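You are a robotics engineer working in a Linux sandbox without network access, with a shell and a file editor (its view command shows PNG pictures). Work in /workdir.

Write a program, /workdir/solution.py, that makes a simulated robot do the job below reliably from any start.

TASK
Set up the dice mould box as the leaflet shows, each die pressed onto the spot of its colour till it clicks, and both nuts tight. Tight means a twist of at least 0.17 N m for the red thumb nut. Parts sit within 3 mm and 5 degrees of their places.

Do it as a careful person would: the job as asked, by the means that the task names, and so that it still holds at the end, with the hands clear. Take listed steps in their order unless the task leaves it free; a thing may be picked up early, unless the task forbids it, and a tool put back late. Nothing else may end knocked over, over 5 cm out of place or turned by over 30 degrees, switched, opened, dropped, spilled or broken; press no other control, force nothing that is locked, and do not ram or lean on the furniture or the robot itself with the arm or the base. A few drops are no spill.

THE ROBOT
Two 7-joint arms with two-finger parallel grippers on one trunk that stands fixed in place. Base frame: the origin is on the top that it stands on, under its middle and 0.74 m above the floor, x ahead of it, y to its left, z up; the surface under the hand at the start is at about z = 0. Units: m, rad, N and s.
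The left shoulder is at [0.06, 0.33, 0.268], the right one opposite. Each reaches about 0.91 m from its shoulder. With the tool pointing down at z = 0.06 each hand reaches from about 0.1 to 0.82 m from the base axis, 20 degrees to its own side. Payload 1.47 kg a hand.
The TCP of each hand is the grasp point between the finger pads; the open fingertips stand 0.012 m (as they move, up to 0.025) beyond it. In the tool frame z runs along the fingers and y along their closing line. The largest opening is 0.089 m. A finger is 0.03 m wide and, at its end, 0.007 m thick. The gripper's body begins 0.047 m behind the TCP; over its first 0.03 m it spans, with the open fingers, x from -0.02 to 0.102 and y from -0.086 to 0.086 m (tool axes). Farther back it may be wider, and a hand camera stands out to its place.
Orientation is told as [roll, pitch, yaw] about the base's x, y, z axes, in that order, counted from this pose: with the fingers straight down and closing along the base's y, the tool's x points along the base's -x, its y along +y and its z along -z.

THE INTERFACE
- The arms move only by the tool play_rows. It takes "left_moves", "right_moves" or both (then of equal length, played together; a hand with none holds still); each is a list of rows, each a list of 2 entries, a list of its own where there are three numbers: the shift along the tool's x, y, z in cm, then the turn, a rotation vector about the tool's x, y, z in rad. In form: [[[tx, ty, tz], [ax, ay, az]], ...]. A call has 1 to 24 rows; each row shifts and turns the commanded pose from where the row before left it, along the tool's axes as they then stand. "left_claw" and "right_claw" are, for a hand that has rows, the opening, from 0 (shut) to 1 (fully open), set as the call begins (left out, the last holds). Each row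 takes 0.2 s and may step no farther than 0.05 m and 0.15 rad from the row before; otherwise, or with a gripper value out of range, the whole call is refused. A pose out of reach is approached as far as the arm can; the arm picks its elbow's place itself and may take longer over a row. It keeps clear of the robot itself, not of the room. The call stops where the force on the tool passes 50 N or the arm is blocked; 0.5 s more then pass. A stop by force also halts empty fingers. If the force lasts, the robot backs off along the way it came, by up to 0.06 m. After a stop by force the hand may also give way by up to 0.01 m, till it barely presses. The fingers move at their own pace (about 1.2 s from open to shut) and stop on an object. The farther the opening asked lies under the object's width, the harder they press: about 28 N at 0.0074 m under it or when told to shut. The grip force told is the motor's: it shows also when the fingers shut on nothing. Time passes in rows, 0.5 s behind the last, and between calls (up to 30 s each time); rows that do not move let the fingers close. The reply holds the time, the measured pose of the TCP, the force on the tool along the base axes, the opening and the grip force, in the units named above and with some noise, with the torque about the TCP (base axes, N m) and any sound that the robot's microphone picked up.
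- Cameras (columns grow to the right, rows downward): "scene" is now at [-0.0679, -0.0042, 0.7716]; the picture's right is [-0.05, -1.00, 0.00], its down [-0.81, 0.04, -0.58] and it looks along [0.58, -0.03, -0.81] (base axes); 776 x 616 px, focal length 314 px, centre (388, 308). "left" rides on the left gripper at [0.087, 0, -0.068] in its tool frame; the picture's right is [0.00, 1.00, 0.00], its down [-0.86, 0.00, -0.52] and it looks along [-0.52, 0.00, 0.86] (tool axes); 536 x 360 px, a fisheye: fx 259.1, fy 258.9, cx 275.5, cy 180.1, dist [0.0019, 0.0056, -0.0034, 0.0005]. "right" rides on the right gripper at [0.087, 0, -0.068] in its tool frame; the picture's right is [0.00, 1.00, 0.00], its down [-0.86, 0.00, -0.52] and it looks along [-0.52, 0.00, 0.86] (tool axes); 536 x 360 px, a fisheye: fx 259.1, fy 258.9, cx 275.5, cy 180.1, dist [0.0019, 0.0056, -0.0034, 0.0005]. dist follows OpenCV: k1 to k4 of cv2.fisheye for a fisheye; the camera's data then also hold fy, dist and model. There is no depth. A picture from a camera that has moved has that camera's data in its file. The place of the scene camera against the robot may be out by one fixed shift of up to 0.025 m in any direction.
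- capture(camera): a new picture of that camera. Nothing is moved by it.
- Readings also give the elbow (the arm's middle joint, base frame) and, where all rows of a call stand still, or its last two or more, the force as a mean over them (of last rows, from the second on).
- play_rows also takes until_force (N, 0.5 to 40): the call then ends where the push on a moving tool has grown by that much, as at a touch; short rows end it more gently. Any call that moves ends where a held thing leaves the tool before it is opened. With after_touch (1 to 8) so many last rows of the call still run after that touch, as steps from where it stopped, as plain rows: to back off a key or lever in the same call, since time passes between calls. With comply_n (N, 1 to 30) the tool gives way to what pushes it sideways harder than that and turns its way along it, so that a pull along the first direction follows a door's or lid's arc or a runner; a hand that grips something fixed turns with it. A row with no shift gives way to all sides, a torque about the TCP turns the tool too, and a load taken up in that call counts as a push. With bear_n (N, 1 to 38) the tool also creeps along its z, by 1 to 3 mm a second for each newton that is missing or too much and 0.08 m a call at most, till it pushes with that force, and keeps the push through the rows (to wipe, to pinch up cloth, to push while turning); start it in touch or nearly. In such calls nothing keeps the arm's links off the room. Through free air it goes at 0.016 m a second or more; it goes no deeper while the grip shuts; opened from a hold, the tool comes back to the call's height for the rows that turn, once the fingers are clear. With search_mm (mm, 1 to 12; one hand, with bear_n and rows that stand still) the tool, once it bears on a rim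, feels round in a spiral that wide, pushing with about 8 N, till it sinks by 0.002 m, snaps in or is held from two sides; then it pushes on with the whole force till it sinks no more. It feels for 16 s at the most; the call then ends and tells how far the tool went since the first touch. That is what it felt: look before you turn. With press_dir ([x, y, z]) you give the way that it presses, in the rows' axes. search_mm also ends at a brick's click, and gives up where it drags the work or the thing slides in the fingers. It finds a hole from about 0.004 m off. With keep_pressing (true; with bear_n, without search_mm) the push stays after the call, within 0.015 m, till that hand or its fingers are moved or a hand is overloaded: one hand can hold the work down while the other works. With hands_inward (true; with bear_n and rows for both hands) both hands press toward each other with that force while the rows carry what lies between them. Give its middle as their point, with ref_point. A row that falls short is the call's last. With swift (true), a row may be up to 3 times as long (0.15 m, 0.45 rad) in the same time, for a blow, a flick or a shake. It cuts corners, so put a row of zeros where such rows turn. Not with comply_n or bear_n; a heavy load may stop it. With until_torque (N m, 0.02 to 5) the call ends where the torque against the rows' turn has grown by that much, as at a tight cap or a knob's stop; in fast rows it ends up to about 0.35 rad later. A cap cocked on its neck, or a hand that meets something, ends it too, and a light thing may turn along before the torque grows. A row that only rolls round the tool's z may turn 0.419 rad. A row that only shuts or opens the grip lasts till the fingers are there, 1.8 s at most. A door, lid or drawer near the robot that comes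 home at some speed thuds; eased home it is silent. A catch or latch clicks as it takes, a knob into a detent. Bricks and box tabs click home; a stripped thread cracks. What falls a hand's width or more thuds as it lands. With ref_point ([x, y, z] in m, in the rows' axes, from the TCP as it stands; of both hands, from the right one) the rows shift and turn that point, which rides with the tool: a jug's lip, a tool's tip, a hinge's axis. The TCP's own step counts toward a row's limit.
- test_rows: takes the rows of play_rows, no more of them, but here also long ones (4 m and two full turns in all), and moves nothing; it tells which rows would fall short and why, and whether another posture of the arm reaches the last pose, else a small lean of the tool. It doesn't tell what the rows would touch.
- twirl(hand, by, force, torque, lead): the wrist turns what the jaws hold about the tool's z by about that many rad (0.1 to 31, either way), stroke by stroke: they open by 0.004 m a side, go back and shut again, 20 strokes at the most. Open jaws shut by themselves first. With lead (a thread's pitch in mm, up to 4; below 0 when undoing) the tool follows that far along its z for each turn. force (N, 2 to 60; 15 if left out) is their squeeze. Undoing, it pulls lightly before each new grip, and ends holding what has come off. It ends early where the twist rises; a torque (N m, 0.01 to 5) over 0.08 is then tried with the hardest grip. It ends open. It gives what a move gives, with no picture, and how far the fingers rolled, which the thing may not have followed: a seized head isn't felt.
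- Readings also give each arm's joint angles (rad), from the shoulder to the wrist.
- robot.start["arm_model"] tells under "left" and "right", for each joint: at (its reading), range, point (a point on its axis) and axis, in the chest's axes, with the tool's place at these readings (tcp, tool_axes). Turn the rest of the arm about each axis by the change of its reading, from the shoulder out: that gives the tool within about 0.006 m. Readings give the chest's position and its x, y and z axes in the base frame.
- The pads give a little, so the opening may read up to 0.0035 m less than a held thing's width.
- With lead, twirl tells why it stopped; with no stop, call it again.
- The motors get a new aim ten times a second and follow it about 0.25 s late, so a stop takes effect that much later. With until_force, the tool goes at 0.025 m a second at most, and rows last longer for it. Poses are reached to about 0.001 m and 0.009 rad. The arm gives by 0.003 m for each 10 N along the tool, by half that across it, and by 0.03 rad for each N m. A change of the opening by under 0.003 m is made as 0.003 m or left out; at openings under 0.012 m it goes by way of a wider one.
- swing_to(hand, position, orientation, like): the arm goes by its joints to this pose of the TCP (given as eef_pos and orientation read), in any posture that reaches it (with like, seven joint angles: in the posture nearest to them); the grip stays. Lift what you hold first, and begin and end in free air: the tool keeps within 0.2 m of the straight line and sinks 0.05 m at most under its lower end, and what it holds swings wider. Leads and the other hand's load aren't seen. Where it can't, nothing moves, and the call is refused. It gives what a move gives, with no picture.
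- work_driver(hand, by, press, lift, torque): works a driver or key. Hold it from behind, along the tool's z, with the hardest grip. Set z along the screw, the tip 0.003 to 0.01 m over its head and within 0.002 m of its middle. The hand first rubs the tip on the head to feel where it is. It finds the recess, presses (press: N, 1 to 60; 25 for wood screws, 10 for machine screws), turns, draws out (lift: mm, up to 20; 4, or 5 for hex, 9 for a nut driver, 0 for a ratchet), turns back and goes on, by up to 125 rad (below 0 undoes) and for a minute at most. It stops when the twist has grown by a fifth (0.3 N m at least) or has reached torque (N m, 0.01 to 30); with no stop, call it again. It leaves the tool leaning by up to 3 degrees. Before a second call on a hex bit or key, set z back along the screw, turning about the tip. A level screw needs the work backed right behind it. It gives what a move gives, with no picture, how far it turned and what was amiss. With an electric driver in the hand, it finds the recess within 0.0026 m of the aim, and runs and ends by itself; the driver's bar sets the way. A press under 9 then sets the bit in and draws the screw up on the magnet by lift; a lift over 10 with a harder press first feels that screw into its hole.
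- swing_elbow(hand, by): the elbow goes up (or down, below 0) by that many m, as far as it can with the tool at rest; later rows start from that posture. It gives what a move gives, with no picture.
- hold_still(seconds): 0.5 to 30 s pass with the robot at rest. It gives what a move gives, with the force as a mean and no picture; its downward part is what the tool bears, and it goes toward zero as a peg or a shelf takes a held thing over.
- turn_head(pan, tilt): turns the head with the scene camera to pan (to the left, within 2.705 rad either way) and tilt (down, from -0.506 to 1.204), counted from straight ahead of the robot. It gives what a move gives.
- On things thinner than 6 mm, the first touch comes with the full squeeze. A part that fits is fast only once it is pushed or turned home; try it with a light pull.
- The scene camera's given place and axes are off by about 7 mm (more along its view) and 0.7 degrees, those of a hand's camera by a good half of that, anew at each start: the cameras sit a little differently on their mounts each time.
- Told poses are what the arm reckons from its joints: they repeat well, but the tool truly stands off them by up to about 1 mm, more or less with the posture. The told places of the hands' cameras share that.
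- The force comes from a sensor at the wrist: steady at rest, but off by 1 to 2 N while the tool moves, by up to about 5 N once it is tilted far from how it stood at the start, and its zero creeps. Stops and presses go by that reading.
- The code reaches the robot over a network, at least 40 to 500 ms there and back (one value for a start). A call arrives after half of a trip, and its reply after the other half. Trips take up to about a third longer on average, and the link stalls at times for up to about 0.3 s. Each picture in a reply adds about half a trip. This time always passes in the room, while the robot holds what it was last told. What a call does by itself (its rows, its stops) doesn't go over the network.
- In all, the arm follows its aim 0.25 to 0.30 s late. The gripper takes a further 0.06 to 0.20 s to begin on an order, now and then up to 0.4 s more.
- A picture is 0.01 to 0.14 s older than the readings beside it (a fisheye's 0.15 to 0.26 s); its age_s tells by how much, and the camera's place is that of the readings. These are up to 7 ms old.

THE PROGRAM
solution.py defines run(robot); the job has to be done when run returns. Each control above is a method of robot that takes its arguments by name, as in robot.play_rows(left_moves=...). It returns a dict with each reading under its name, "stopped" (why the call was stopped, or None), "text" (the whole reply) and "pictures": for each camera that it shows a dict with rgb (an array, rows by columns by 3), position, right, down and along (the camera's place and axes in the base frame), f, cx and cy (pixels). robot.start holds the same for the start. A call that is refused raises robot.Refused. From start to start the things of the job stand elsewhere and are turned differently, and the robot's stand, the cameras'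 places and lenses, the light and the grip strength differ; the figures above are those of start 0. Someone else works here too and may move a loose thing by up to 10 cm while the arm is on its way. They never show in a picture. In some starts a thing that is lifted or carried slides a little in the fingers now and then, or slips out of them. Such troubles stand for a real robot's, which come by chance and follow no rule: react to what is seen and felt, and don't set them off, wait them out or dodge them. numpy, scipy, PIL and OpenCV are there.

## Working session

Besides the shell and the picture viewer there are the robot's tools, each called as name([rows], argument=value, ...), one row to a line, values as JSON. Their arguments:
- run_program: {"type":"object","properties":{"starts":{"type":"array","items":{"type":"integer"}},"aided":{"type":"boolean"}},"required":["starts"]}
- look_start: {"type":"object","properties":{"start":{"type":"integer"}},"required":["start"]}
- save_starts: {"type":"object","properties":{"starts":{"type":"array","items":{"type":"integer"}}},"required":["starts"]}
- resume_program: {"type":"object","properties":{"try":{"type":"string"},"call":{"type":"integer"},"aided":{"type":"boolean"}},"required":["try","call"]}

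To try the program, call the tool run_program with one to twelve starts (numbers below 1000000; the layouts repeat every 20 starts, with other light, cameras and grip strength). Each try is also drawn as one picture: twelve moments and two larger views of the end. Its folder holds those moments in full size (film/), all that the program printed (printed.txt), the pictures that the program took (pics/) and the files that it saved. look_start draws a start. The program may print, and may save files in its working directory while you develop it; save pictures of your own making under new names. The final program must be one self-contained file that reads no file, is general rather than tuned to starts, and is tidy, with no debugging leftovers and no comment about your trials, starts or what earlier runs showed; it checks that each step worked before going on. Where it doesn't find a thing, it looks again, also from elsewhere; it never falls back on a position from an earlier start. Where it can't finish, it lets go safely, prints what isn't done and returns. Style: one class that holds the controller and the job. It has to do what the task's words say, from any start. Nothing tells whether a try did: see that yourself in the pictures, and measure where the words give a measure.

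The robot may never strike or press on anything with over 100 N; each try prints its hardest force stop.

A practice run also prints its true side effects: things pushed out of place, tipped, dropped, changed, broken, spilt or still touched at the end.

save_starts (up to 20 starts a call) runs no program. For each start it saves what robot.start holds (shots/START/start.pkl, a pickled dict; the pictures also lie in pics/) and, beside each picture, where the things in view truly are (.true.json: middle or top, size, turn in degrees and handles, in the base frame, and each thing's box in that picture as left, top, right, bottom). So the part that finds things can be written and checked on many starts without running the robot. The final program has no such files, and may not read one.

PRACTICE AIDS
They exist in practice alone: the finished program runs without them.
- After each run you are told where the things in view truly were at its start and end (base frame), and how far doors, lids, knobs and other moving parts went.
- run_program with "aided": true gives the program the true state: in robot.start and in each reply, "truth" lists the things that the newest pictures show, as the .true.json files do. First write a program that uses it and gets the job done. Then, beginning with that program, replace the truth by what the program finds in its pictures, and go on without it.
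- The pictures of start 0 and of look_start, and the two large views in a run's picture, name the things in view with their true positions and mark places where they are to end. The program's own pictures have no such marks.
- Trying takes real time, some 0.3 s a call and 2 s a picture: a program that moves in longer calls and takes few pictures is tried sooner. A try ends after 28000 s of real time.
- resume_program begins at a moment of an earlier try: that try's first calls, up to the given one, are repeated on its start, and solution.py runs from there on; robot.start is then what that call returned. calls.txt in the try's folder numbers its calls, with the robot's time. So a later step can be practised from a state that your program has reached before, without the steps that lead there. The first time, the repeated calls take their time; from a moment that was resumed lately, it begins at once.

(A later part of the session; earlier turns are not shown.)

```bash
cd /workdir && cat dev/see.py dev/dbg.py
```

```text
    # ------------------------------------------------------------------ looking

    def look(self, hand):
        """A picture from a hand, balanced in colour, with the hand itself blanked out."""
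        arm = self.arms[hand]
        self.call("hold_still", seconds=0.5)
        data = self.robot.capture(camera=hand)["pictures"][hand]
        rgb = data["rgb"].astype(np.float32) / 255
        if arm.gain is None:
            hue, sat, val = np.moveaxis(cv2.cvtColor(rgb, cv2.COLOR_RGB2HSV), -1, 0)
            wood = rgb[(hue > 20) & (hue < 65) & (sat > 0.17) & (sat < 0.6) & (val > 0.3)]
            tint = np.median(wood / wood[:, 1:2], 0) if len(wood) > 3000 else WOOD
            arm.gain = np.clip(WOOD / tint, 0.9, 1.1).astype(np.float32)
        rgb *= arm.gain
        rows, columns = np.indices(rgb.shape[:2])
        clear = (np.hypot(columns - data["cx"], rows - data["cy"]) < 1.02 * data["f"]) & (rows < data["cy"] + 0.43 * data["f"])
        cam = self.mounted(Bag(
            hand=hand, rgb=rgb, hsv=cv2.cvtColor(rgb, cv2.COLOR_RGB2HSV), masks={}, dist=np.array(data["dist"]),
            told=pose(data["position"], np.array([data["right"], data["down"], data["along"]]).T),
            lens=np.array([data["f"], data["fy"]]), centre=np.array([data["cx"], data["cy"]]),
            tool=self.tool(hand), opening=self.width(hand), frame=np.pad(clear[4:-4, 4:-4], 4).astype(np.float32)))
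        return self.without_fingers(cam)

    def mounted(self, cam, eye=None):
        """The picture with its camera's mount corrected by a shift, a turn and a zoom."""
        eye = self.arms[cam.hand].eye if eye is None else eye
        return Bag(**{**vars(cam), "pose": cam.told @ pose(eye[:3], turn(eye[3:6])), "focal": cam.lens * (1 + eye[6]), "levels": {}})

    def without_fingers(self, cam):
        corners = np.vstack([box(*finger) for finger in gripper_boxes(cam.opening)[:4]])
        cam.clear = cam.frame
        margin = 1 if self.arms[cam.hand].eye.any() else 22
        return hiding(cam, [(Bag(cloud=corners, patches=np.arange(32).reshape(4, 8)), cam.tool)], margin)

    def look_from(self, hand, view, opening=0.0):
        self.travel(hand, view, opening)
        return self.look(hand)

    def find_leaflet(self, cams):
        """The leaflet is a leaning white sheet with teal pictures, with bare table before it."""
        sheet = grid((15, 60, 130, 200, 270), np.linspace(-195, 195, 9), (0,))[:, :2] @ SHEET * MM
        pictures = grid((30, 45, 60), np.linspace(-170, 170, 18), (0,))[:, :2] @ SHEET * MM
        before = grid((12,), np.linspace(-190, 190, 12), (0,)) * MM
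        beside = grid((15, 60), (-228, 228), (0,))[:, :2] @ SHEET * MM
        probes = [("white", 0.5, sheet), ("table", -1, sheet), ("teal", 1.5, pictures), ("table", 1, before), ("table", 0.4, beside)]
        found = find_pattern(lambda colour, z: evidence(cams, colour, z), probes, np.radians(np.arange(0, 360, 3)))[0]
        self.leaflet = found.pose if found.score > 1.2 else None

    def find_base(self, cams):
        """The base is told by its pattern of coloured spots on a white plate."""
        top = BASE_TOP * MM
        probes = [(colour, 1 / 7, [[x * MM, y * MM, top]] + ring(6 * MM, 0, 3)) for colour, (x, y) in SPOTS.items()]
        probes.append(("white", 0.3, grid((-110, 110), (-55, -25, 25, 55), (BASE_TOP,)) * MM))
        found = find_pattern(lambda colour, z: evidence(cams, colour, z), probes, np.radians(np.arange(0, 360, 4)))[0]
        self.base = found.pose if found.score > 0.6 else self.base

    def find_rack(self, cams):
        """The rack is a white slab with teal walls in it."""
        cams = [hiding(cam, [(PLATE, self.base)] + [(LEAFLET, self.leaflet)] * (self.leaflet is not None)) for cam in cams]
        probes = [("white", 1, grid(np.linspace(-127, 127, 7), (-38, 0, 38), (14,)) * MM),
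                  ("white", -0.4, grid(np.linspace(-120, 120, 7), (-54, 54), (14,)) * MM),
                  ("white", -0.2, grid((-143, 143), (-30, 0, 30), (14,)) * MM),
                  ("glass", 1, grid(np.linspace(-100, 100, 11), (-28, 28), (36,)) * MM)]
        found = find_pattern(lambda colour, z: evidence(cams, colour, z), probes, np.radians(np.arange(0, 180, 2)))[0]
        self.rack = found.pose if found.score > 0.6 else None

    def views_of(self, hand, point, wanted):
        """Reachable, clear camera poses at a point, for each wanted (yaw, height, offset, tilt)."""
        toward = (point - self.arms[hand].points[0]) * [1, 1, 0]
        points = self.obstacles()
        for yaw, height, offset, tilt in wanted:
            view = tool_down(point + UP * height, heading(toward) + np.pi + yaw) @ pose([*offset, 0], turn([*tilt, 0]))
            for short, higher in sorted(itertools.product(np.arange(0, 0.13, 0.02), np.arange(0, 0.1, 0.03)), key=sum):
                at = pose(UP * higher - unit(toward) * short) @ view
                if self.posture(hand, at) is not None and self.clearance(at, 0.03, points) > 0.02:
                    yield at
                    break

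    def calibrate(self, hand, far):
        """Finds the camera's true mount, and the base, from near views of the spots and some far ones."""
        wanted = [(0, 0.2, (0, 0), (0, 0)), (-0.8, 0.15, (-0.03, 0.03), (0.25, 0)), (-1.7, 0.13, (-0.02, -0.02), (0, 0)),
                  (0, 0.12, (-0.03, 0), (0, 0.25)), (0.8, 0.15, (-0.03, -0.03), (-0.25, 0)), (1.7, 0.13, (-0.02, 0.02), (0, 0))]
        near = [self.look_from(hand, view, 0.06) for view in self.views_of(hand, self.base[:3, 3], wanted)]
        spots, cams, views = list(SPOT_SHAPES.values()), [], []
        for cam in near + [cam for cam in far if cam.hand == hand]:
            shift = np.median([slide(cam, spot, self.base, 30)[1] for spot in spots], 0)
            found = fit([cam], spots, pose(shift) @ self.base, (8, 8, 8, 0.02, 0.02, 0.08), reaches=(9, 6, 4, 3, 2))
            if found.score > 0.5 and found.seen > 0.4:
                cams.append(cam)
                views.append(Bag(**{key: np.vstack([getattr(p, key) for p in found.pairs]) for key in ("place", "normal", "edge")}))
        if len(cams) < 4:
            raise RuntimeError("the spots of the base cannot be seen well")

        def base(x):
            return self.base @ flat_pose(x[7], x[8], x[9], x[10])

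        def residual(x):
            sways = [pose(s[:3]) @ turned_about(cam.tool[:3, 3], turn(s[3:])) for cam, s in zip(cams, x[11:].reshape(-1, 6))]
            return np.concatenate([misfit(self.mounted(cam, x[:7]), s @ base(x), v) for cam, v, s in zip(cams, views, sways)])

        spread = np.r_[[0.01] * 3, [0.02] * 3, 0.005, 0.03, 0.03, 0.1, 0.4 * MM, ([0.4 * MM] * 3 + [0.002] * 3) * len(cams)]
        x = np.zeros(len(spread))
        for scale in (20, 5, 1.5, 0.8):
            x = settle(residual, x, spread, scale)
        self.arms[hand].eye = x[:7]
        self.base = base(x * (np.arange(len(x)) != 10))
        return near

    def probes_of(self, rest):
        """Points in and round a resting part, to look for it in the maps."""
        skin = carry(rest.pose, rest.look.points)
        levels = np.arange(0.006, 0.07, 0.006)
        levels = levels[(levels > skin[:, 2].min()) & (levels < skin[:, 2].max())]
        levels = levels if len(levels) else [skin[:, 2].mean()]
        points = grid(*[np.arange(-n, n + 1) * 2 * MM for n in (abs(skin[:, :2]).max(0) / 2 / MM).astype(int) + 7], levels)
        local = np.c_[carry(inv(rest.pose), points) / MM, np.ones(len(points))]
        depth = np.min([(local @ faces.T).max(1) for faces in rest.look.faces], 0)
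        inside, outside = points[depth < max(depth.min() + 0.1, -1.5)], points[(depth > 6) & (depth < 11)]
        choose = np.random.default_rng(0).permutation
        ends = outside[abs(outside[:, 1]) <= abs(inside[:, 1]).max()]
        return [(rest.look.colour, weight, choose(some)[:40]) for weight, some in ((1, inside), (-0.6, outside), (-0.4, ends))]

    def fit_resting(self, cams, kind, rests, near, yaws, reach, count):
        """The best fit of a part that rests near a place; so many ways of lying are tried with either end ahead."""
        tries = []
        for rest, yaw in itertools.product(rests, yaws):
            spot = near @ flat_pose(0, 0, yaw)
            slid = [slide(cam, rest.look, spot @ rest.pose, reach) for cam in cams]
            tries.append(Bag(score=sum(score for score, _ in slid), rest=rest, yaw=yaw,
                             spot=pose(np.median([shift for _, shift in slid], 0)) @ spot))
        tries.sort(key=lambda t: -t.score)
        fits = []
        for sign in (1, -1):
            for t in [t for t in tries if sign * np.cos(t.yaw - tries[0].yaw) > 0][:count]:
                axes = pose(carry(t.spot @ t.rest.pose, PARTS[kind].middle), t.spot[:3, :3])
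                found = fit(cams, [t.rest.look], t.spot @ t.rest.pose, t.rest.spread, axes, (5, 3, 2, 2))
                fits.append(Bag(kind=kind, pose=found.pose, score=found.score, rests=rests, views=[]))
        return max(fits, key=lambda f: f.score)

    @staticmethod
    def closest(cams, points, count=3):
        """The pictures that show some points best."""
        def worth(cam):
            return sample(cam.clear, project(cam, points)).mean() ** 2 / norm(points.mean(0) - cam.pose[:3, 3])
        return sorted(cams, key=worth, reverse=True)[:count]

    def needed(self, kind):
        return sum(seat.kind == kind and seat.filled is None for seat in self.seats)

    def can_rest(self, thing, cloud):
        """Whether a part is clear of the base and the rack; an upright wall has to be in the rack instead."""
        def within(shape, at):
            local = carry(inv(at), cloud)[:, :2]
            return (abs(local) < shape.points[:, :2].max(0) - (6 if shape is PLATE else 12) * MM).all(1).mean()

        racked = 0 if self.rack is None else within(RACK, self.rack)
        if "wall" in thing.kind and abs(thing.pose[2, 2]) > 0.8:
            return self.rack is None or racked > 0.5
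        return racked + within(PLATE, self.base) < 0.1

    def take_stock(self, cams):
        """Finds the loose parts, and the bare table, in some pictures."""
        fixed = [(LEAFLET, self.leaflet)] * (self.leaflet is not None)
        fixed += self.seated() + [(shape, self.base) for shape in SPOT_SHAPES.values()]
        views, self.loose = [hiding(cam, fixed, 3) for cam in cams], []
        for kind, part in PARTS.items():
            if not self.needed(kind):
                continue
            maps, found = {}, []

            def level(colour, z):
                return maps[z] if z in maps else maps.setdefault(z, evidence(views, colour, z))

            for rests in part.rests:
                for peak in find_pattern(level, self.probes_of(rests[0]), rests[0].yaws, self.needed(kind) + 2):
                    if peak.score > 0.15:
                        near = self.closest(views, carry(peak.pose @ rests[0].pose, rests[0].look.points))
                        thing = self.fit_resting(near, kind, rests, peak.pose, (0, np.pi)[:1 + (len(rests) > 1)], 2, 3)
                        found.append(Bag(**vars(thing), peak=peak.score))
            mine = []
            for thing in sorted(found, key=lambda t: -t.score - 0.5 * t.peak):
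                cloud = carry(thing.pose, part.shape.cloud)
                bounds = np.c_[part.shape.points.min(0), part.shape.points.max(0)].reshape(1, 6)
                wanted = len(mine) < self.needed(kind) + (thing.score > 0.4 and "wall" not in kind)
                if wanted and self.can_rest(thing, cloud) and all(box_gap(bounds, carry(inv(t.pose), cloud)) > 0 for t in mine):
                    mine.append(thing)
            self.loose += mine
            views = [hiding(cam, [(part.shape, t.pose) for t in mine if t.score > 0.3], 1) for cam in views]
        bare = np.min([evidence([hiding(cam, fixed[:1]) for cam in cams], "table", z) for z in (0.0, 0.012)], 0) > 0.7
        self.free_table = cv2.distanceTransform(np.pad(bare[1:-1, 1:-1], 1).astype(np.uint8), cv2.DIST_L2, 5) * CELL

    def tour(self, stations):
        """Pictures of the table from both hands."""
        cams = []
        for hand in HANDS:
            self.park(OTHER[hand])
            for view in (self.station(hand, *station) for station in stations):
                if self.posture(hand, view) is not None:
                    cams.append(self.look_from(hand, view))
            self.park(hand)
        return cams

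    def fit_base(self, cams, spread):
        """The base's pose by what shows of it; None if it is not seen where it was thought to be."""
        frame = next(seat for seat in self.seats if seat.kind == "frame")
        covers = self.seated(frame) + [(PARTS[arm.load.kind].shape, self.tool(hand) @ arm.load.hold)
                                       for hand, arm in self.arms.items() if arm.load]
        if frame.filled is None:
            marks, at = [PLATE, *SPOT_SHAPES.values()], np.eye(4)
        else:
            marks, at, covers = [PARTS["frame"].shape], frame.filled, [c for c in covers if c[0].colour == "red"]
        found = fit([hiding(cam, covers) for cam in cams], marks, self.base @ at, spread, reaches=(9, 6, 3, 2))
        return found.pose @ inv(at) if found.score > 0.3 else None

    def refit_base(self, cams, spread=2.0):
        found = self.fit_base(cams, (spread, spread, 0, 0, 0, spread / 100))
        self.base = self.base if found is None else found
        return found is not None

    def check_posts(self, cams):
        """Frees the seats of posts whose tops no longer show there."""
        for seat in self.seats:
            if seat.kind == "post" and seat.filled is not None and self.needed("frame"):
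                top = carry(self.base @ seat.pose, grid((-4, 0, 4), (-4, 0, 4), (54,)) * MM)
                views = [(cam, project(cam, top)) for cam in self.closest(cams, top, 7)]
                dark = [sample(colour_mask(cam, "dark"), at).mean() for cam, at in views if sample(cam.clear, at).min() > 0.99]
                if sum(share < 0.5 for share in dark) > 1:
                    seat.filled = None

    def fit_anyhow(self, cams, kind, place):
        """The best fit of a part in any pose near a place; lying on the table or on the base comes first."""
        part = PARTS[kind]
        resting_poses = [self.fit_resting(cams, kind, rests, flat_pose(*place[:2], 0, floor * MM), rests[0].yaws[::2], 14, 2).pose
                         for rests in part.rests for floor in (0, BASE_TOP)]
        fits = []
        for guesses, shift, tilt, worth in ((resting_poses, 1.5, 0.08, 1.15), (guess_anyhow(cams, part.shape, place), 3, 0.2, 1)):
            for guess in guesses:
                found = fit(cams, [part.shape], guess, (3, 3, shift, tilt, tilt, 0.2), pose(carry(guess, part.middle)), (6, 4, 3, 2))
                fits.append(Bag(**vars(found), worth=worth * found.agree * found.score))
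        return max(fits, key=lambda found: found.worth)

    def hunt(self, kind, cams):
        """Looks closely for a part that lies askew or on top of something; tells whether it found one."""
        part = PARTS[kind]
        shape, blur = part.shape, min(norm(part.shape.points - part.middle).max() / 3, 0.015) / CELL
        views = [self.alone(hiding(cam, [(LEAFLET, self.leaflet)] * (self.leaflet is not None)), kind) for cam in cams]
        levels = np.arange(0.006, 0.08, 0.012)
        maps = np.array([cv2.GaussianBlur(evidence(views, shape.colour, z), (0, 0), blur) for z in levels])
        maps *= cv2.distanceTransform((self.free_table < 0.02).astype(np.uint8), cv2.DIST_L2, 5) * CELL < 0.1
        for _ in range(3):
            k, i, j = np.unravel_index(maps.argmax(), maps.shape)
            place = np.array([MAP_X[i], MAP_Y[j], levels[k]])
            if maps[k, i, j] < 0.1:
                break
            maps[:, max(i - 8, 0):i + 9, max(j - 8, 0):j + 9] = 0
            hand = min(HANDS, key=lambda hand: abs(norm(place[:2] - self.arms[hand].points[0, :2]) - 0.4))
            wanted = [(yaw, 0.14, (0.02, side), (0, 0)) for yaw, side in ((0, 0), (-1.7, 0.03), (1.7, -0.03))]
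            near = [self.look_from(hand, view, 0.06) for view in self.views_of(hand, place, wanted)]
            self.park(hand)
            near = [self.unsure_behind(cam, kind) for cam in near + self.closest(cams, place[None], 4 - len(near))]
            found = self.fit_anyhow(near, kind, place)
            if found.score > 0.3:
                self.loose.append(Bag(kind=kind, pose=found.pose, score=found.score, rests=None, views=near))
                return True
        return False

    def survey(self, kind, cams=None, wary=False):
        """Finds the base and the loose parts afresh. Parts of a kind that do not show are hunted and looked
        for from elsewhere; wary: what seems to lie flat on the table is not trusted either."""
        cams = cams or self.tour(STATIONS)
        for stations in (MORE_STATIONS, None):
            if not self.refit_base(self.closest(cams, carry(self.base, PLATE.points)), 4):
                self.find_base(cams)
                self.refit_base(self.closest(cams, carry(self.base, PLATE.points)), 6)
            self.check_posts(cams)
            self.find_rack(cams)
            self.take_stock(cams)
            kind = "post" if self.needed("post") and "wall" in kind else kind
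            ranked = sorted(self.things(kind), key=lambda thing: thing.score)
            self.loose = [thing for thing in self.loose if thing.kind != kind] + ranked[wary:]
            if len(self.things(kind)) >= self.needed(kind) or self.hunt(kind, cams):
                break
            self.loose += ranked[:wary]
            if stations is None or self.things(kind):
                break
            cams = cams + self.tour(stations)

    def things(self, kind):
        return [thing for thing in self.loose if thing.kind == kind and thing.score > 0.2]

    def alone(self, cam, kind, thing=None):
        """The picture without the things that might be taken for a part of a kind."""
        colour = PARTS[kind].shape.colour
        alike = (colour, "teal", "green", "blue") if colour == "glass" else (colour, "glass") if colour == "teal" else (colour,)
        known = [(PARTS[t.kind].shape, t.pose) for t in self.loose if t is not thing and t.score > 0.2]
        known += self.seated() + [(spot, self.base) for spot in SPOT_SHAPES.values()]
        return hiding(cam, [(shape, at) for shape, at in known if shape.colour in alike])

    def unsure_behind(self, cam, kind, thing=None):
        """The picture without all known things, but for where the colour of a part shows before them."""
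        others = [(PARTS[t.kind].shape, t.pose) for t in self.loose if t is not thing and t.score > 0.2] + self.seated()
        cam = self.alone(cam, kind, thing)
        return Bag(**{**vars(cam), "clear": np.maximum(hiding(cam, others, 1).clear, cam.clear * colour_mask(cam, PARTS[kind].shape.colour))})

    def inspect(self, hand, thing):
        """Finds a loose part's pose anew from close by."""
        part = PARTS[thing.kind]
        cams, middle = thing.views + [self.alone(self.look(hand), thing.kind, thing)], carry(thing.pose, part.middle)
        if thing.rests:
            found = self.fit_resting(cams, thing.kind, thing.rests, pose(middle * [1, 1, 0]), thing.rests[0].yaws, 12, 4 + len(thing.rests))
        else:
            found = fit(cams, [part.shape], thing.pose, (2, 2, 2, 0.1, 0.1, 0.1), pose(middle))
        thing.pose, thing.score = found.pose, found.score
        if thing.score < (0.35 if thing.rests else 0.25):
            raise RuntimeError(f"the {thing.kind} part is not where it was")

    def limb(self, hand, q):
        """Points along an arm, from the elbow to the TCP."""
        tool, points, _ = self.forward(hand, q)
        return np.vstack([np.linspace(points[3], points[5], 9), np.linspace(points[5], tool[:3, 3], 6)])

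    def side_view(self, hand):
        """A picture of a hand's load over the base, taken from the side by the other hand, in a list; or none."""
        other, load, tool = OTHER[hand], self.arms[hand].load, self.tool(hand)
        middle, points = carry(tool @ load.hold, PARTS[load.kind].middle), self.obstacles()
        limb, best = self.limb(hand, self.joints(hand)), Bag(cost=9)
        for bearing, distance, yaw in itertools.product(np.arange(24) * np.pi / 12, (0.24, 0.3, 0.38), (-0.9, -0.45, 0, 0.45, 0.9)):
            ray = turn(UP * bearing) @ [0.82, 0, 0.57]
            rot = turn(UP * bearing) @ turn(LEFT * 0.45) @ turn(UP * (np.pi + yaw)) @ DOWN
            view = pose(middle + distance * ray - rot @ CAMERA, rot)
            cost = 8 * (0.82 - abs(ray @ tool[:3, 1])) + 8 * distance + 0.7 * abs(yaw)
            if cost < best.cost and self.posture(other, view) is not None:
                gap = norm(limb[:, None] - self.limb(other, self.posture(other, view))).min()
                cost += self.strain(other, view, 0.06, points, 25 * MM) + 100 * max(0.2 - gap, 0)
                best = Bag(cost=cost, view=view) if cost < best.cost and gap > 0.16 else best
        if best.cost == 9:
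            return []
        cam = self.look_from(other, best.view, 0.06)
        self.park(other)
        corners = np.vstack([box(*piece) for piece in gripper_boxes(self.width(hand))[:-1]])
        cam = hiding(cam, [(Bag(cloud=corners, patches=np.arange(len(corners)).reshape(-1, 8)), tool)])
        seen = self.fit_base([cam], (1.5, 1.5, 1.5, 0.003, 0.003, 0.003))
        return [cam if seen is None else Bag(**{**vars(cam), "pose": self.base @ inv(seen) @ cam.pose})]

    def refit_load(self, hand, cams):
        """Finds how a part sits in the fingers; tells whether that is sure. One picture cannot show how it slid."""
        load, tool = self.arms[hand].load, self.tool(hand)
        if self.width(hand) < 0.6 * load.width:
            self.arms[hand].load = None
            raise RuntimeError(f"the {load.kind} part has slipped out")
        across, tilt, pitch = (0.7, 0.04, 0.04) if load.kind in SPOTS else (0.2, 0.004, 0.01)
        cams, axes = [self.alone(cam, load.kind) for cam in cams], tool @ pose(UP * 0.017)

        def fitted(x, z, pitch, reaches, drop=0.0):
            return fit(cams, [PARTS[load.kind].shape], raised(tool @ load.hold, -drop), (x, across, z, tilt, pitch, tilt), axes, reaches)

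        found = fitted(1.5, 1.5 if cams[1:] else 0.1, pitch, (6, 3, 2))
        if not cams[1:] and (found.score < 0.3 or abs(found.x[0]) > 2.2 * MM):
            return False
        if cams[1:]:
            slid = max((fitted(4, 5, 0.2, (12, 8, 5, 3, 2), drop) for drop in (0, 8 * MM)), key=lambda slid: slid.score)
            found = slid if slid.score > found.score + 0.08 else found
        if found.score > 0.2:
            load.hold = inv(tool) @ found.pose
        return found.score > 0.2



import pickle, sys, time, traceback
np.set_printoptions(precision=1, suppress=True, linewidth=200)
LOG = open("log.txt", "w")
SAVE = True
SPARE_ROUNDS = 10
def log(*a): print(*a, file=LOG, flush=True)
def xyz(T): return (T[:3, 3] * 1e3)
Plain = MouldBoxJob
class MouldBoxJob(Plain):
    depth = 0; ncall = 0; npic = 0
    def t(s): return "%4d %6.1f" % (s.ncall, s.now["time_s"]) + "  " * s.depth
    def call(s, control, **k):
        stop = Plain.call(s, control, **k); s.ncall += 1
        if control == "hold_still" and "heard" not in s.now: return stop
        h = k.get("hand") or ("left" if "left_moves" in k else "right")
        o = {a: v for a, v in k.items() if not a.endswith(("_moves", "position", "orientation", "like", "hand"))}
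        log(s.t(), ".", control[:5], h[0], len(k.get(h + "_moves", ())), " ".join("%s=%.2g" % (a[-5:], v) for a, v in o.items()), xyz(s.tool(h)), "F", s.force(h), "w%.1f" % (s.width(h) * 1e3),
            stop[:110], s.now.get("heard", ""), s.now.get("fingers rolled", ""))
        return stop
    def look(s, hand):
        raw = {}
        robot = s.robot
        def capture(camera):
            raw.update(robot.capture(camera=camera)); return raw
        s.robot = Bag(capture=capture)
        s.robot.hold_still = robot.hold_still; s.robot.Refused = robot.Refused
        try: cam = Plain.look(s, hand)
        finally: s.robot = robot
        s.ncall += 1; s.npic += 1; cam.n = s.npic
        if SAVE:
            d = dict(raw["pictures"][hand]); d["rgb"] = cv2.imencode(".webp", d["rgb"], [cv2.IMWRITE_WEBP_QUALITY, 101])[1]
            now = {k: v for k, v in s.now.items() if k not in ("pictures", "text")}
            def plain(t): return Bag(**{k: v for k, v in vars(t).items() if k not in ("rests", "views")}, ri=next((i for i, r in enumerate(PARTS[t.kind].rests) if r is t.rests), None))
            state = dict(arms=s.arms, steps=s.steps, base=s.base, leaflet=s.leaflet, rack=s.rack, loose=[plain(t) for t in s.loose])
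            with open("views%d.pkl" % (s.npic // 60), "ab") as f: pickle.dump((s.npic, hand, d, now, state, raw.get("truth")), f)
        s.truth = raw.get("truth")
        log(s.t(), "pic", s.npic, hand)
        return cam
    def true_in(s, kind, near):
        T = [np.array(t["centre"]) for t in getattr(s, "truth", None) or () if all(w in t["name"] for w in kind.split()) and "centre" in t]
        return (min(T, key=lambda p: norm(p - near)) - near) * 1e3 if T else ""
    def take_stock(s, cams):
        r = Plain.take_stock(s, cams)
        log(s.t(), "stock", " | ".join("%s %s %.2f z%.1f" % (t.kind, (carry(t.pose, PARTS[t.kind].middle) * 1e3).round().astype(int), t.score, t.pose[2, 2]) for t in s.loose)); return r
    def inspect(s, hand, thing):
        p = carry(thing.pose, PARTS[thing.kind].middle)
        try: Plain.inspect(s, hand, thing)
        finally:
            q = carry(thing.pose, PARTS[thing.kind].middle); log(s.t(), "inspect", thing.kind, "%.2f" % thing.score, (q - p) * 1e3, "truth", s.true_in(thing.kind, q))
    def refit_load(s, hand, cams):
        f = Plain.refit_load(s, hand, cams); l = s.arms[hand].load
        log(s.t(), "load", l.kind, len(cams), f, "|".join("%.2f %s" % (g.score, g.x * 1e3) for g in LAST[-(3 if cams[1:] else 1):]), "truth", s.true_in(l.kind, carry(s.tool(hand) @ l.hold, PARTS[l.kind].middle))); return f
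    def refit_base(s, cams, spread=2.0):
        b = s.base; r = Plain.refit_base(s, cams, spread)
        log(s.t(), "base", r, "%.2f" % LAST[-1].score, xyz(s.base) - xyz(b), "%.1f" % (wrap(heading(s.base[:3, 0]) - heading(b[:3, 0])) * 1e3)); return r
    def side_view(s, hand):
        t = time.process_time(); r = Plain.side_view(s, hand); log(s.t(), "side", len(r), "base %.2f" % LAST[-1].score, LAST[-1].x * 1e3, "cpu %.1f" % (time.process_time() - t)); return r
    def calibrate(s, hand, far):
        r = Plain.calibrate(s, hand, far); log(s.t(), "eye", hand, len(r), s.arms[hand].eye * 1e3, xyz(s.base), np.degrees(heading(s.base[:3, 0]))); return r
    def choose(s, *a):
        w = Plain.choose(s, *a); log(s.t(), "choose", w.kind, w.hand, w.ready, "%.1f" % w.cost, xyz(w.tool), "open %.0f" % (w.opening * 1e3)); return w
    def plan_meeting(s, giver):
        t = time.process_time(); m = Plain.plan_meeting(s, giver); log(s.t(), "meeting", m and ("%.1f" % m.cost, xyz(m.offer), m.offer[:3, 2]), "cpu %.1f" % (time.process_time() - t)); return m
def traced(name):
    def method(s, *a, **k):
        log(s.t(), name, *[x if isinstance(x, (str, int, float)) else getattr(x, "kind", "") for x in a]); s.depth += 1
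        try:
            r = getattr(Plain, name)(s, *a, **k)
            if r is not None: log(s.t(), name, "->", r)
            return r
        except RuntimeError as e:
            log(s.t(), "!!", name, e); raise
        finally: s.depth -= 1
    setattr(MouldBoxJob, name, method)
for name in "fill put_in hand_over set_down survey lower_in slot_in press feel_top turn_nut free_hands get_ready hunt".split(): traced(name)
LAST = [None]; plain_fit = fit
def fit(*a, **k):
    LAST.append(plain_fit(*a, **k)); del LAST[:-4]; return LAST[-1]
def run(robot):
    job = MouldBoxJob(robot)
    try: job.work()
    except Exception:
        log(traceback.format_exc()); print(traceback.format_exc()[-600:])
    print("t=%.0f calls=%d pics=%d cpu=%.0f" % (job.now["time_s"], job.ncall, job.npic, time.process_time()))
```

```bash
cd /workdir && sed -n 1,270p dev/job.py
```

```text
    # ------------------------------------------------------------------ choosing

    @staticmethod
    def grasps(thing):
        """Ways to take a part: a grip that is ready for its seat if it stands upright, and pinches from above."""
        part = PARTS[thing.kind]
        at = max((thing.pose @ flip for flip in part.flips), key=lambda at: at[2, 2])
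        upright, pinches, ways = bool(at[2, 2] > 0.8), part.pinches, []
        if upright:
            ways = [Bag(kind=thing.kind, tool=at @ grip, hold=inv(grip), width=part.width, ready=True, upright=True,
                        cost=40 * (1 + grip[2, 2])) for grip in part.grips]
            pinches = [(carry(grip, UP * (finger_tip(part.width) - 8 * MM)), grip[:3, 1], part.width, 4) for grip in part.grips]
        floor, rot = carry(at, part.shape.points)[:, 2].min(), at[:3, :3]
        for (point, across, width, cost), sign, lean in itertools.product(pinches, (1, -1)[:2 - upright], (0.3, -0.3, 0)[:3 - upright]):
            line = sign * (rot @ across if across is not None else unit(np.cross(rot[:, 2], UP + 0.01 * rot[:, 0])))
            if abs(line[2]) < 0.6:
                along = turn(line * lean) @ unit(line * line[2] - UP)
                tool = pose(carry(at, point), np.c_[np.cross(line, along), line, along])
                tips = carry(tool, grid((-15 * MM, 15 * MM), (-width / 2 - 0.012, width / 2 + 0.012), (0,)))
                depth = min(8 * MM, (tips[:, 2].min() - floor - MM) / -along[2])
                tool = backed(tool, finger_tip(width) - depth)
                behind = carry(inv(tool) @ at, part.middle)[0] < -2 * MM
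                if depth > min(0.15 * width, carry(at, point)[2] - floor - 1.5 * MM):
                    ways.append(Bag(kind=thing.kind, tool=tool, hold=inv(tool) @ at, width=width, ready=False,
                                    upright=upright, cost=cost + 2 * abs(lean) + 0.8 * behind))
        return ways

    @staticmethod
    def rough_grasps(thing):
        """Ways to take a small part anyhow, only to bring it to a better place."""
        part, ways = PARTS[thing.kind], []
        cloud, middle = carry(thing.pose, part.shape.cloud), carry(thing.pose, part.middle)
        floor = cloud[:, 2].min()
        for yaw, lean in itertools.product(np.arange(16) * np.pi / 8, (0, 0.35, -0.35, 0.65, -0.65)):
            tool = pose(middle, turn(UP * yaw) @ turn(LEFT * lean) @ DOWN) @ pose(-AHEAD * 14 * MM * lean)
            local = carry(inv(tool), cloud)
            sides = local[abs(local[:, 0]) < 15 * MM, 1]
            width, lowest = np.ptp(sides), tool[2, 3] - 15 * MM * abs(np.sin(lean))
            depth = min(5 * MM, (lowest - floor - MM) / np.cos(lean))
            tool = tool @ pose([0, sides.min() + width / 2, depth - finger_tip(width)])
            if width < 0.05 and depth > 0:
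                ways.append(Bag(kind=thing.kind, tool=tool, hold=inv(tool) @ thing.pose, width=width, ready=False,
                                upright=True, cost=4 + abs(lean) + 100 * width))
        return ways

    def seating(self, hand, seat, hold, points):
        """The easiest of a part's like poses in its seat for a hand that holds it so."""
        part = PARTS[seat.kind]
        costs = [self.strain(hand, self.base @ seat.pose @ spin @ inv(hold), part.width + 6 * MM, points) for spin in part.spins]
        return Bag(cost=min(costs), goal=seat.pose @ part.spins[np.argmin(costs)])

    def choose(self, seat, things, hands):
        """The easiest way for one of some hands to fetch one of some parts for a seat."""
        grips, everything, ways = PARTS[seat.kind].grips, self.obstacles(), []
        reach = {(hand, k): min(self.seating(hand, seat, inv(grip), everything).cost, 8)
                 for hand in HANDS for k, grip in enumerate(grips if seat.kind == "frame" else grips[:1])}
        things = [thing for thing in things if not thing.rests] or things
        for grasps in (self.grasps, self.rough_grasps)[:1 + (norm(PARTS[seat.kind].shape.points).max() < 0.06)]:
            for thing in things if min((way.cost for way in ways), default=np.inf) > 13 else ():
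                points = self.obstacles(thing)
                for (k, way), hand, play in itertools.product(enumerate(grasps(thing)), hands, (16, 8)):
                    onward = reach.get((hand, k), reach[hand, 0]) if way.ready else 3 + reach[OTHER[hand], 0]
                    shift, angle = apart(self.tool(hand), way.tool)
                    cost = way.cost + onward + 0.5 * (play < 16) + shift + 0.25 * angle + 2 * max(0.4 - thing.score, 0)
                    cost += self.strain(hand, way.tool, way.width + play * MM, points)
                    cost += sum(0.6 + (apart(tool, way.tool)[1] < 0.2) for tool in self.misses if apart(tool, way.tool)[0] < 0.02)
                    ways.append(Bag(**{**vars(way), "cost": cost}, thing=thing, hand=hand, opening=way.width + play * MM))
        best = Bag(cost=35)
        for way in sorted(ways, key=lambda way: way.cost):
            if way.cost < best.cost and not way.upright and not self.second_grips(way)[1]:
                way.cost += 5
            best = way if way.cost < best.cost else best
        if best.cost == 35:
            raise RuntimeError(f"no {seat.kind} part is in reach")
        return best

    def room_at(self, x, y):
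        """How far the table is bare round a point."""
        return self.free_table[abs(MAP_X - x).argmin(), abs(MAP_Y - y).argmin()]

    def second_grips(self, load):
        """The end of a held part that is the freer, and the grips on it that clear the hand, each with a cost."""
        part = PARTS[load.kind]
        cloud = np.vstack([self.hand_cloud(load.width + extra) for extra in (0, 12 * MM)])
        gaps = np.array([[box_gap(gripper_boxes(part.width + 12 * MM), carry(inv(load.hold @ flip @ grip), cloud))
                          for grip in part.grips] for flip in part.flips])
        flip, gaps = part.flips[gaps.max(1).argmax()], gaps[gaps.max(1).argmax()]
        return flip, [(grip, 1.5 * max(1 - gap / (4 * MM), 0) + 10 * (1 + grip[2, 2])) for grip, gap in zip(part.grips, gaps) if gap > 0.3 * MM]

    def plan_meeting(self, giver):
        """Where a hand offers its load, and the other's grip on it; None if the hands would clash."""
        taker, load = OTHER[giver], self.arms[giver].load
        part, points = PARTS[load.kind], self.obstacles()
        flip, grips = self.second_grips(load)
        if not grips:
            return None
        facing = (load.hold @ flip @ part.grips[0])[:3, 2]
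        across = unit(UP - facing)
        side = unit(np.cross(UP + facing - 0.05 * AHEAD, across))
        here, middle = self.tool(giver)[:3, 3], carry(load.hold, part.middle)
        places = [(norm(here[:2] - (x, y)) + 25 * max(0.07 - self.room_at(x, y), 0), x, y)
                  for x in np.arange(0.24, 0.66, 0.05) for y in np.arange(-0.45, 0.46, 0.05)]
        options = sorted((cost + 9 * z + 0.6 * abs(yaw) + 0.7 * abs(roll), x, y, z, yaw, roll) for cost, x, y in places
                         for z in (0.045, 0.075, 0.11, 0.17) for yaw in (0, 0.4, -0.4, 0.8, -0.8) for roll in (0, 0.4, -0.4, 1.57, -1.57))
        best, tried = Bag(cost=9), 0
        for cost, x, y, z, yaw, roll in options:
            if cost > best.cost - 0.9 or tried > (200 if best.cost < 9 else 3000):
                break
            rot = (turn(UP * (yaw - SIDE[giver] * np.pi / 2)) @ turn(AHEAD * (np.pi + roll))
                   @ np.array([across, side, np.cross(across, side)]))
            offer = pose((x, y, z) - rot @ middle, rot)
            second = offer @ load.hold @ flip
            if all(norm(tool[:3, 3] - 0.3 * tool[:3, 2] - self.arms[hand].points[0]) < 0.72
                   for hand, tool in ((giver, offer), (taker, second @ grips[0][0]))):
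                tried += 1
                cost += self.strain(giver, offer, load.width + 12 * MM, points, 20 * MM, load)
                for grip, squeeze in grips if cost < best.cost else ():
                    total = cost + squeeze + self.strain(taker, second @ grip, part.width + 12 * MM, points, 20 * MM)
                    if total < best.cost:
                        best = Bag(cost=total, offer=offer, flip=flip, grip=grip)
        return best if best.cost < 9 else None

    # ------------------------------------------------------------------ handling

    def approach(self, hand, tool):
        """Brings the open fingers round a part, and gives up if they meet anything on the way."""
        if self.move(hand, tool, 4 * MM, until_force=5):
            if apart(self.tool(hand), tool)[0] > 7 * MM:
                self.move(hand, backed(self.arms[hand].aim, 0.03))
                raise RuntimeError("the fingers met something")
            self.sink(hand, tool, 3)
            self.move(hand, backed(self.arms[hand].aim, MM))

    def sink(self, hand, target, force, step=1.5 * MM):
        """Goes slowly towards a pose till a touch; tells whether there was one."""
        start = self.arms[hand].aim
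        count = int(apart(start, target)[0] / step) + 1
        poses = [pose(point, target[:3, :3]) for point in np.linspace(start[:3, 3], target[:3, 3], count + 1)[1:]]
        return self.play(hand, poses, until_force=force)

    def take(self, hand, way):
        """Shuts the fingers on a part and notes how it sits in them."""
        opening = self.arms[hand].opening
        self.grip(hand, 0)
        if not 0.6 * min(way.width, 0.02 if way.upright else 1) < self.width(hand) < way.width + 3.5 * MM:
            self.let_go(hand, opening)
            raise RuntimeError(f"the fingers did not get the {way.kind} part")
        off = inv(self.tool(hand)) @ way.tool
        hold = pose(off[:3, 3] * [1, 0, 1], turn(turn_vec(off[:3, :3]) * LEFT)) @ way.hold
        self.arms[hand].load = Bag(kind=way.kind, hold=hold, width=self.width(hand), ready=way.ready,
                                   upright=way.upright, taken=way.tool)

    def let_go(self, hand, opening, back=0.05):
        self.arms[hand].load = None
        self.grip(hand, opening)
        self.move(hand, backed(self.arms[hand].aim, back), 0.02)

    def fetch(self, seat):
        """Picks up a part for a seat; gives the hand that holds it. A grasp that fails is avoided later."""
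        way = self.choose(seat, self.things(seat.kind), HANDS)
        hand, thing = way.hand, way.thing
        self.park(OTHER[hand])
        try:
            if "wall" in thing.kind and way.upright and not thing.views:
                sides = [backed(way.tool, 0.06) @ pose(LEFT * side) for side in (0.07, -0.07)]
                side = min(sides, key=lambda view: self.strain(hand, view, way.opening, self.obstacles(), 20 * MM))
                thing.views = [self.alone(self.look_from(hand, side, way.opening), thing.kind, thing)]
            for _ in range(3):
                view = backed(way.tool, 0.05)
                self.travel(hand, view, way.opening)
                self.inspect(hand, thing)
                way = self.choose(seat, [thing], [hand])
                shift, angle = apart(view, backed(way.tool, 0.05))
                if shift < 10 * MM and angle < 0.4:
                    break
            self.move(hand, backed(way.tool, 0.04), opening=way.opening)
            self.approach(hand, way.tool)
            self.take(hand, way)
        except RuntimeError:
            self.misses.append(way.tool)
            seat.misses += 1
            raise
        self.loose = [other for other in self.loose if other is not thing]
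        return hand

    def hand_over(self, giver, meeting):
        """Passes a part to the other hand, which takes it ready for its seat."""
        taker, load = OTHER[giver], self.arms[giver].load
        part = PARTS[load.kind]

        def target():
            return self.tool(giver) @ load.hold @ meeting.flip @ meeting.grip

        self.travel(giver, meeting.offer)
        cams = [self.look(giver)]
        self.refit_load(giver, cams)
        self.travel(taker, backed(target(), 0.06), part.width + 12 * MM)
        self.move(taker, backed(target(), 0.035))
        if not self.refit_load(giver, cams + [self.look(taker)]):
            raise RuntimeError(f"the {load.kind} part sits askew in the fingers")
        self.move(taker, backed(target(), 0.025))
        self.trim(taker, backed(target(), 0.025))
        self.approach(taker, self.arms[taker].aim @ pose(UP * 0.025))
        self.take(taker, Bag(kind=load.kind, tool=target(), hold=inv(meeting.grip), width=part.width, ready=True, upright=True))
        self.let_go(giver, load.width + 12 * MM)
        self.park(giver)

    def set_down(self, hand):
        """Puts a load on the bare table where both hands reach it; an upright wall or a nut on its rim is tipped over."""
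        load = self.arms[hand].load
        part, points = PARTS[load.kind], self.obstacles()
        rot = load.hold[:3, :3].T if load.ready else load.taken[:3, :3]
        tipped = "wall" in load.kind if load.upright else load.kind == "nut"
        if tipped:
            rot = DOWN @ turn(AHEAD * 0.6 if load.upright else LEFT * 1.05 * np.sign(load.hold[0, 2]))
        held = carry(pose(rot=rot) @ load.hold, part.shape.points)
        fingers = carry(pose(rot=rot), self.hand_cloud(load.width))
        middle = (held.min(0) + held.max(0)) / 2
        over = pose([-middle[0], -middle[1], -min(held[:, 2].min(), fingers[:, 2].min())], rot)
        room = norm((held - middle)[:, :2]).max() + 0.05
        spots = sorted((30 * max(room - self.room_at(x, y), 0) + norm(self.tool(hand)[:2, 3] - (x, y))
                        + sum(12 * max(abs(norm(arm.points[0, :2] - (x, y)) - 0.47) - 0.13, 0) for arm in self.arms.values())
                        + 12 * max(0.28 - x, 0), x, y)
                       for x in np.arange(0.1, 0.75, 0.025) for y in np.arange(-0.5, 0.5, 0.025) if self.room_at(x, y) > room - 0.04)
        options = [(cost, flat_pose(x, y, yaw)) for cost, x, y in spots[:40] for yaw in np.arange(8) * np.pi / 4]
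        costs = [cost + self.strain(hand, spot @ over, load.width + 12 * MM, points, 15 * MM)
                 + 100 * max(0.03 - box_gap(np.c_[held.min(0), held.max(0)].reshape(1, 6) , carry(inv(spot @ pose(over[:3, 3])), points)), 0)
                 for cost, spot in options]
        if min(costs, default=np.inf) == np.inf:
            raise RuntimeError("there is no room to set a part down")
        spot = options[np.argmin(costs)][1]
        self.travel(hand, raised(spot @ over, 0.02))
        self.sink(hand, raised(spot @ over, -3 * MM), 2.5)
        at = self.tool(hand) @ load.hold
        self.let_go(hand, load.width + 12 * MM)
        if tipped:
            return self.survey(load.kind)
        rests = min(part.rests, key=lambda rests: min(abs(rests[0].pose[2, 2] - (at @ flip)[2, 2]) for flip in part.flips))
        self.loose.append(Bag(kind=load.kind, pose=at, score=1, rests=rests, views=[]))

    def press(self, hand, most):
        """Pushes straight down, step by step, till a click or the most force; the arm's give is allowed for."""
        arm, clicks, zero, start = self.arms[hand], self.clicks, self.force(hand), self.tool(hand)
        tool, points, axes = self.forward(hand, self.joints(hand))
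        jac = np.c_[np.cross(axes, tool[:3, 3] - points), axes]
        give = JOINT_GIVE * jac[:, 2] @ jac + np.r_[TOOL_GIVE * UP, 0, 0, 0]
        for _ in range(10):
            push = self.force(hand) - zero
            if self.clicks > clicks or push[2] > most - 2 or self.tool(hand)[2, 3] < start[2, 3] - 6 * MM:
                break
            step = -min(7, most - push[2]) * give + np.r_[1.5 * TOOL_GIVE * push[:2], 0, 0, 0, 0]
            if self.play(hand, [pose(arm.aim[:3, 3] + step[:3], turn(step[3:]) @ arm.aim[:3, :3])] * 2, expect="blocked"):
                break
        self.move(hand, pose(self.tool(hand)[:3, 3], start[:3, :3]), 6 * MM)

    def feel_top(self, hand, top, above, opening=0.0):
        """Touches a seated part's top with the fingertips; gives how far it stands above where it should."""
        tool = tool_down(top + UP * finger_tip(opening), heading(self.tool(hand)[:3, 1]) - np.pi / 2)
        self.move(hand, raised(tool, above + 0.012), opening=opening)
        self.grip(hand, opening)
        touched = self.sink(hand, raised(tool, -5 * MM), 3)
        return self.tool(hand)[2, 3] - tool[2, 3] if touched else -np.inf

    def slot_in(self, hand, tool, entry):
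        """Lowers a wall into its grooves. It pecks round for them, since a dragging wall would upset the posts."""
        for shift in np.array([(0, 0), (0, 0.7), (0, -0.7), (1.1, 0), (-1.1, 0), (0, 1.5), (0, -1.5)]) * MM:
            start = raised(tool @ pose([*shift, 0]), entry + 5 * MM)
            if self.move(hand, start, 4 * MM, until_force=4):
                return False
            self.trim(hand, start)
```

```bash
cd /workdir && sed -n 270,500p dev/job.py
```

```text
            self.trim(hand, start)
            bottom = raised(self.arms[hand].aim, -entry - 8 * MM)
            if not self.sink(hand, raised(bottom, entry - 4 * MM), 3):
                self.sink(hand, bottom, 5, 2.5 * MM)
            if self.tool(hand)[2, 3] - tool[2, 3] < entry - 16 * MM:
                return True
            self.lift(hand, start[2, 3] - self.tool(hand)[2, 3], 6 * MM)
        return False

    def lower_in(self, hand, tool, entry):
        """Lowers a part into its seat, feeling for the mouth if it lands on the rim; tells whether it went in."""
        def height():
            return self.tool(hand)[2, 3] - tool[2, 3]

        clicks = self.clicks
        if self.move(hand, raised(tool, entry + 5 * MM), 4 * MM, until_force=5):
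            return False
        self.trim(hand, raised(tool, entry + 5 * MM))
        bottom = raised(self.arms[hand].aim, -entry - 5 * MM)
        touched = self.sink(hand, raised(bottom, max(entry - 8 * MM, -3 * MM)), 4)
        for _ in range(3):
            if not touched:
                here = self.arms[hand].aim
                self.sink(hand, raised(here, bottom[2, 3] - 3 * MM - here[2, 3]), 5, 2.5 * MM)
            before = height()
            if before < 3.3 * MM or self.clicks > clicks:
                return True
            held = self.play(hand, [self.arms[hand].aim] * 2, expect="", bear_n=8, search_mm=3)
            self.arms[hand].aim, touched = self.tool(hand), False
            if before - height() < MM:
                return held and before < 4.5 * MM
        return height() < 3.3 * MM or self.clicks > clicks

    def put_in(self, hand, seat):
        """Sets the load into its seat."""
        part, load, clicks = PARTS[seat.kind], self.arms[hand].load, self.clicks
        goal, wall = self.seating(hand, seat, load.hold, self.obstacles()).goal, "wall" in seat.kind
        hover = 0.045 if seat.kind in SPOTS else part.entry + 0.022
        self.travel(hand, raised(self.base @ goal @ inv(load.hold), hover))
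        for attempt in range(3):
            cam = self.look(hand)
            if not self.refit_base([cam]):
                raise RuntimeError("the base is not where it was")
            if wall or not self.refit_load(hand, [cam]) or attempt:
                cams = [cam] + self.side_view(hand)
                if not self.refit_load(hand, cams) and cams[1:]:
                    raise RuntimeError(f"the {seat.kind} part sits askew in the fingers")
            tool = self.base @ goal @ inv(load.hold)
            if (self.slot_in if wall else self.lower_in)(hand, tool, part.entry):
                break
            self.move(hand, raised(tool, hover), 0.015)
        else:
            raise RuntimeError(f"the {seat.kind} part does not go into its seat")
        if seat.kind in SPOTS and self.clicks == clicks:
            self.press(hand, 20)
        if seat.kind in SPOTS and self.clicks > clicks:
            seat.filled = goal
        above = max(self.tool(hand)[2, 3] - tool[2, 3], 0)
        top = np.r_[(self.tool(hand) @ load.hold)[:2, 3], goal[2, 3] + part.shape.points[:, 2].max()]
        self.let_go(hand, max(load.width + 6 * MM, 12 * MM), 0.035)
        home = seat.filled is not None or self.press_home(hand, seat, goal, top, above)
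        seat.filled = goal if home else None
        self.lift(hand, 0.03)
        if not home:
            raise RuntimeError(f"the {seat.kind} part is not home")

    def press_home(self, hand, seat, goal, top, above):
        """Makes sure that a part that was let go is home, and presses it down with the fingertips if it is not."""
        clicks = self.clicks
        if seat.kind == "frame":
            self.lift(hand, 0.05)
            found = fit([self.look(hand)], [PARTS["frame"].shape], self.base @ goal, (2, 2, 2, 0.03, 0.03, 0.03))
            return found.score > 0.3 and norm(found.x[:3]) < 3 * MM and norm(found.x[3:]) < 0.04
        if seat.kind == "nut":
            return abs(self.feel_top(hand, top, above, 12 * MM)) < 2.5 * MM
        if seat.kind in SPOTS:
            for force in (36, 42, 46):
                there = abs(self.feel_top(hand, top, above)) < 3.3 * MM
                if there and self.clicks == clicks:
                    self.press(hand, force)
                if self.clicks > clicks or not there:
                    return self.clicks > clicks
            seat.doubtful = True
            return True
        for _ in range(4):
            height = self.feel_top(hand, top, above)
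            if height < 0.6 * MM:
                break
            self.press(hand, 12)
            above = height
        return -4 * MM < height < 0.6 * MM

    def fill(self, seat):
        """Takes a part to a seat, or as near as a place on the table from where it can go on."""
        hand = self.fetch(seat)
        for passes in range(3):
            load = self.arms[hand].load
            if load.ready and self.seating(hand, seat, load.hold, self.obstacles()).cost < 12:
                return self.put_in(hand, seat)
            meeting = passes < 2 and (not load.upright or "wall" in seat.kind) and self.plan_meeting(hand)
            if not meeting:
                self.misses.append(load.taken)
                return self.set_down(hand)
            self.hand_over(hand, meeting)
            hand = OTHER[hand]

    def turn_nut(self, seat, turns):
        """Turns a nut down by at most so many turns; gives the turns made and whether it came tight."""
        part, points = PARTS["nut"], self.obstacles(seat)
        hand, grip = min(itertools.product(HANDS, part.grips),
                         key=lambda way: self.strain(way[0], self.base @ seat.filled @ way[1], 0.04, points))
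        self.park(OTHER[hand])
        self.travel(hand, raised(self.base @ seat.filled @ grip, 0.045), 0.04)
        found = fit([self.look(hand)], [part.shape], self.base @ seat.filled, (2, 2, 0.3, 0, 0, 0))
        if found.score < 0.25:
            seat.filled = None
            raise RuntimeError("a nut is not on its rod")
        self.move(hand, raised(found.pose @ grip, 0.015))
        self.trim(hand, raised(found.pose @ grip, 0.015))
        self.approach(hand, raised(self.arms[hand].aim, -0.015))
        made, stop = 0, ""
        while turns - made > 0.05 and not stop:
            stop = self.call("twirl", hand=hand, by=min(turns - made, 3) * 2 * np.pi, force=15, torque=NUT_TORQUE, lead=THREAD_PITCH)
            made += max(self.now["fingers rolled"] / 2 / np.pi, 0 if stop else 0.1)
        self.arms[hand].aim = self.tool(hand)
        seat.filled = raised(seat.filled, -made * THREAD_PITCH * MM)
        self.let_go(hand, 0.04, 0.03)
        return made, "torque asked" in stop

    def tighten(self):
        """Runs one nut nearly down, so that the other cannot lever the frame up, then tightens them in turn."""
        first, second = self.steps[-1]
        if first.filled[2, 3] > first.pose[2, 3] - MM:
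            self.turn_nut(first, THREAD_LENGTH / THREAD_PITCH - 1)
        firm = 0
        for seat in (second, first) * 3:
            made, tight = self.turn_nut(seat, 9)
            if not tight:
                raise RuntimeError("a nut does not come tight")
            firm = firm + 1 if made < 0.25 else 1
            if firm > 1 and seat is second or firm > 2:
                break
        self.tight = True

    # ------------------------------------------------------------------ the job

    def get_ready(self):
        """Finds the base and the leaflet, and calibrates both cameras."""
        for hand in HANDS:
            self.lift(hand, 0.37 - self.tool(hand)[2, 3], opening=0.0)
        for hand in HANDS:
            self.swing(hand, self.station(hand, 0.32, 40, 0.34))
        cams = []
        for stations in (STATIONS, MORE_STATIONS):
            cams += self.tour(stations)
            self.find_leaflet(cams)
            self.find_base(cams)
            if self.base is not None and self.leaflet is not None:
                break
        if self.base is None:
            raise RuntimeError("the base cannot be found")
        for hand in HANDS:
            cams += self.calibrate(hand, cams)
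            self.park(hand)
        cams = [self.without_fingers(self.mounted(cam)) for cam in cams]
        self.find_leaflet(cams)
        self.survey(self.seats[0].kind, cams)

    def free_hands(self):
        """Backs out of a block, sets down what the hands hold and parks them."""
        for hand, arm in self.arms.items():
            arm.aim, retreat, arm.retreat = self.tool(hand), arm.retreat, None
            if arm.load and self.width(hand) < 0.6 * arm.load.width:
                arm.load = None
            if retreat is not None:
                self.move(hand, retreat, 0.015)
        if all(arm.load for arm in self.arms.values()):
            giver = max(HANDS, key=lambda hand: not self.arms[hand].load.ready)
            self.let_go(giver, self.arms[giver].load.width + 12 * MM)
        for hand in sorted(HANDS, key=lambda hand: self.arms[hand].load is not None):
            arm = self.arms[hand]
            if arm.aim[2, 3] < 0.2:
                self.move(hand, backed(arm.aim, 0.04), 0.015)
            if arm.load:
                self.set_down(hand)
            self.park(hand)

    def give_up(self):
        """Leaves the hands empty and clear as best it can."""
        for _ in range(3):
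            try:
                return self.free_hands()
            except RuntimeError as setback:
                print("Setback:", setback)

    def next_seat(self):
        return next((seat for seat in self.seats if seat.filled is None), None)

    def work(self):
        """Does the leaflet's steps in their order; after a setback it looks at everything afresh."""
        rounds, troubled = 0, False
        while not self.tight and rounds < sum(seat.filled is not None for seat in self.seats) + SPARE_ROUNDS:
            seat, rounds = self.next_seat(), rounds + 1
            try:
                if self.free_table is None:
                    self.get_ready()
                elif troubled:
                    self.free_hands()
                    self.survey(seat.kind if seat else "nut", wary=bool(seat and seat.misses % 3 == 2))
                    seat = self.next_seat()
                troubled = False
                self.fill(seat) if seat else self.tighten()
            except RuntimeError as setback:
                print("Setback:", setback)
                troubled = True
        self.give_up()
        missing = [f"the {seat.kind} part" for seat in self.seats if seat.filled is None]
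        missing += [f"the click of the {seat.kind} die" for seat in self.seats if seat.doubtful]
        missing += ["tightening the nuts"] * (not self.tight)
        print(f"Not done: {', '.join(missing)}." if missing else "Done.")


def run(robot):
    MouldBoxJob(robot).work()
```

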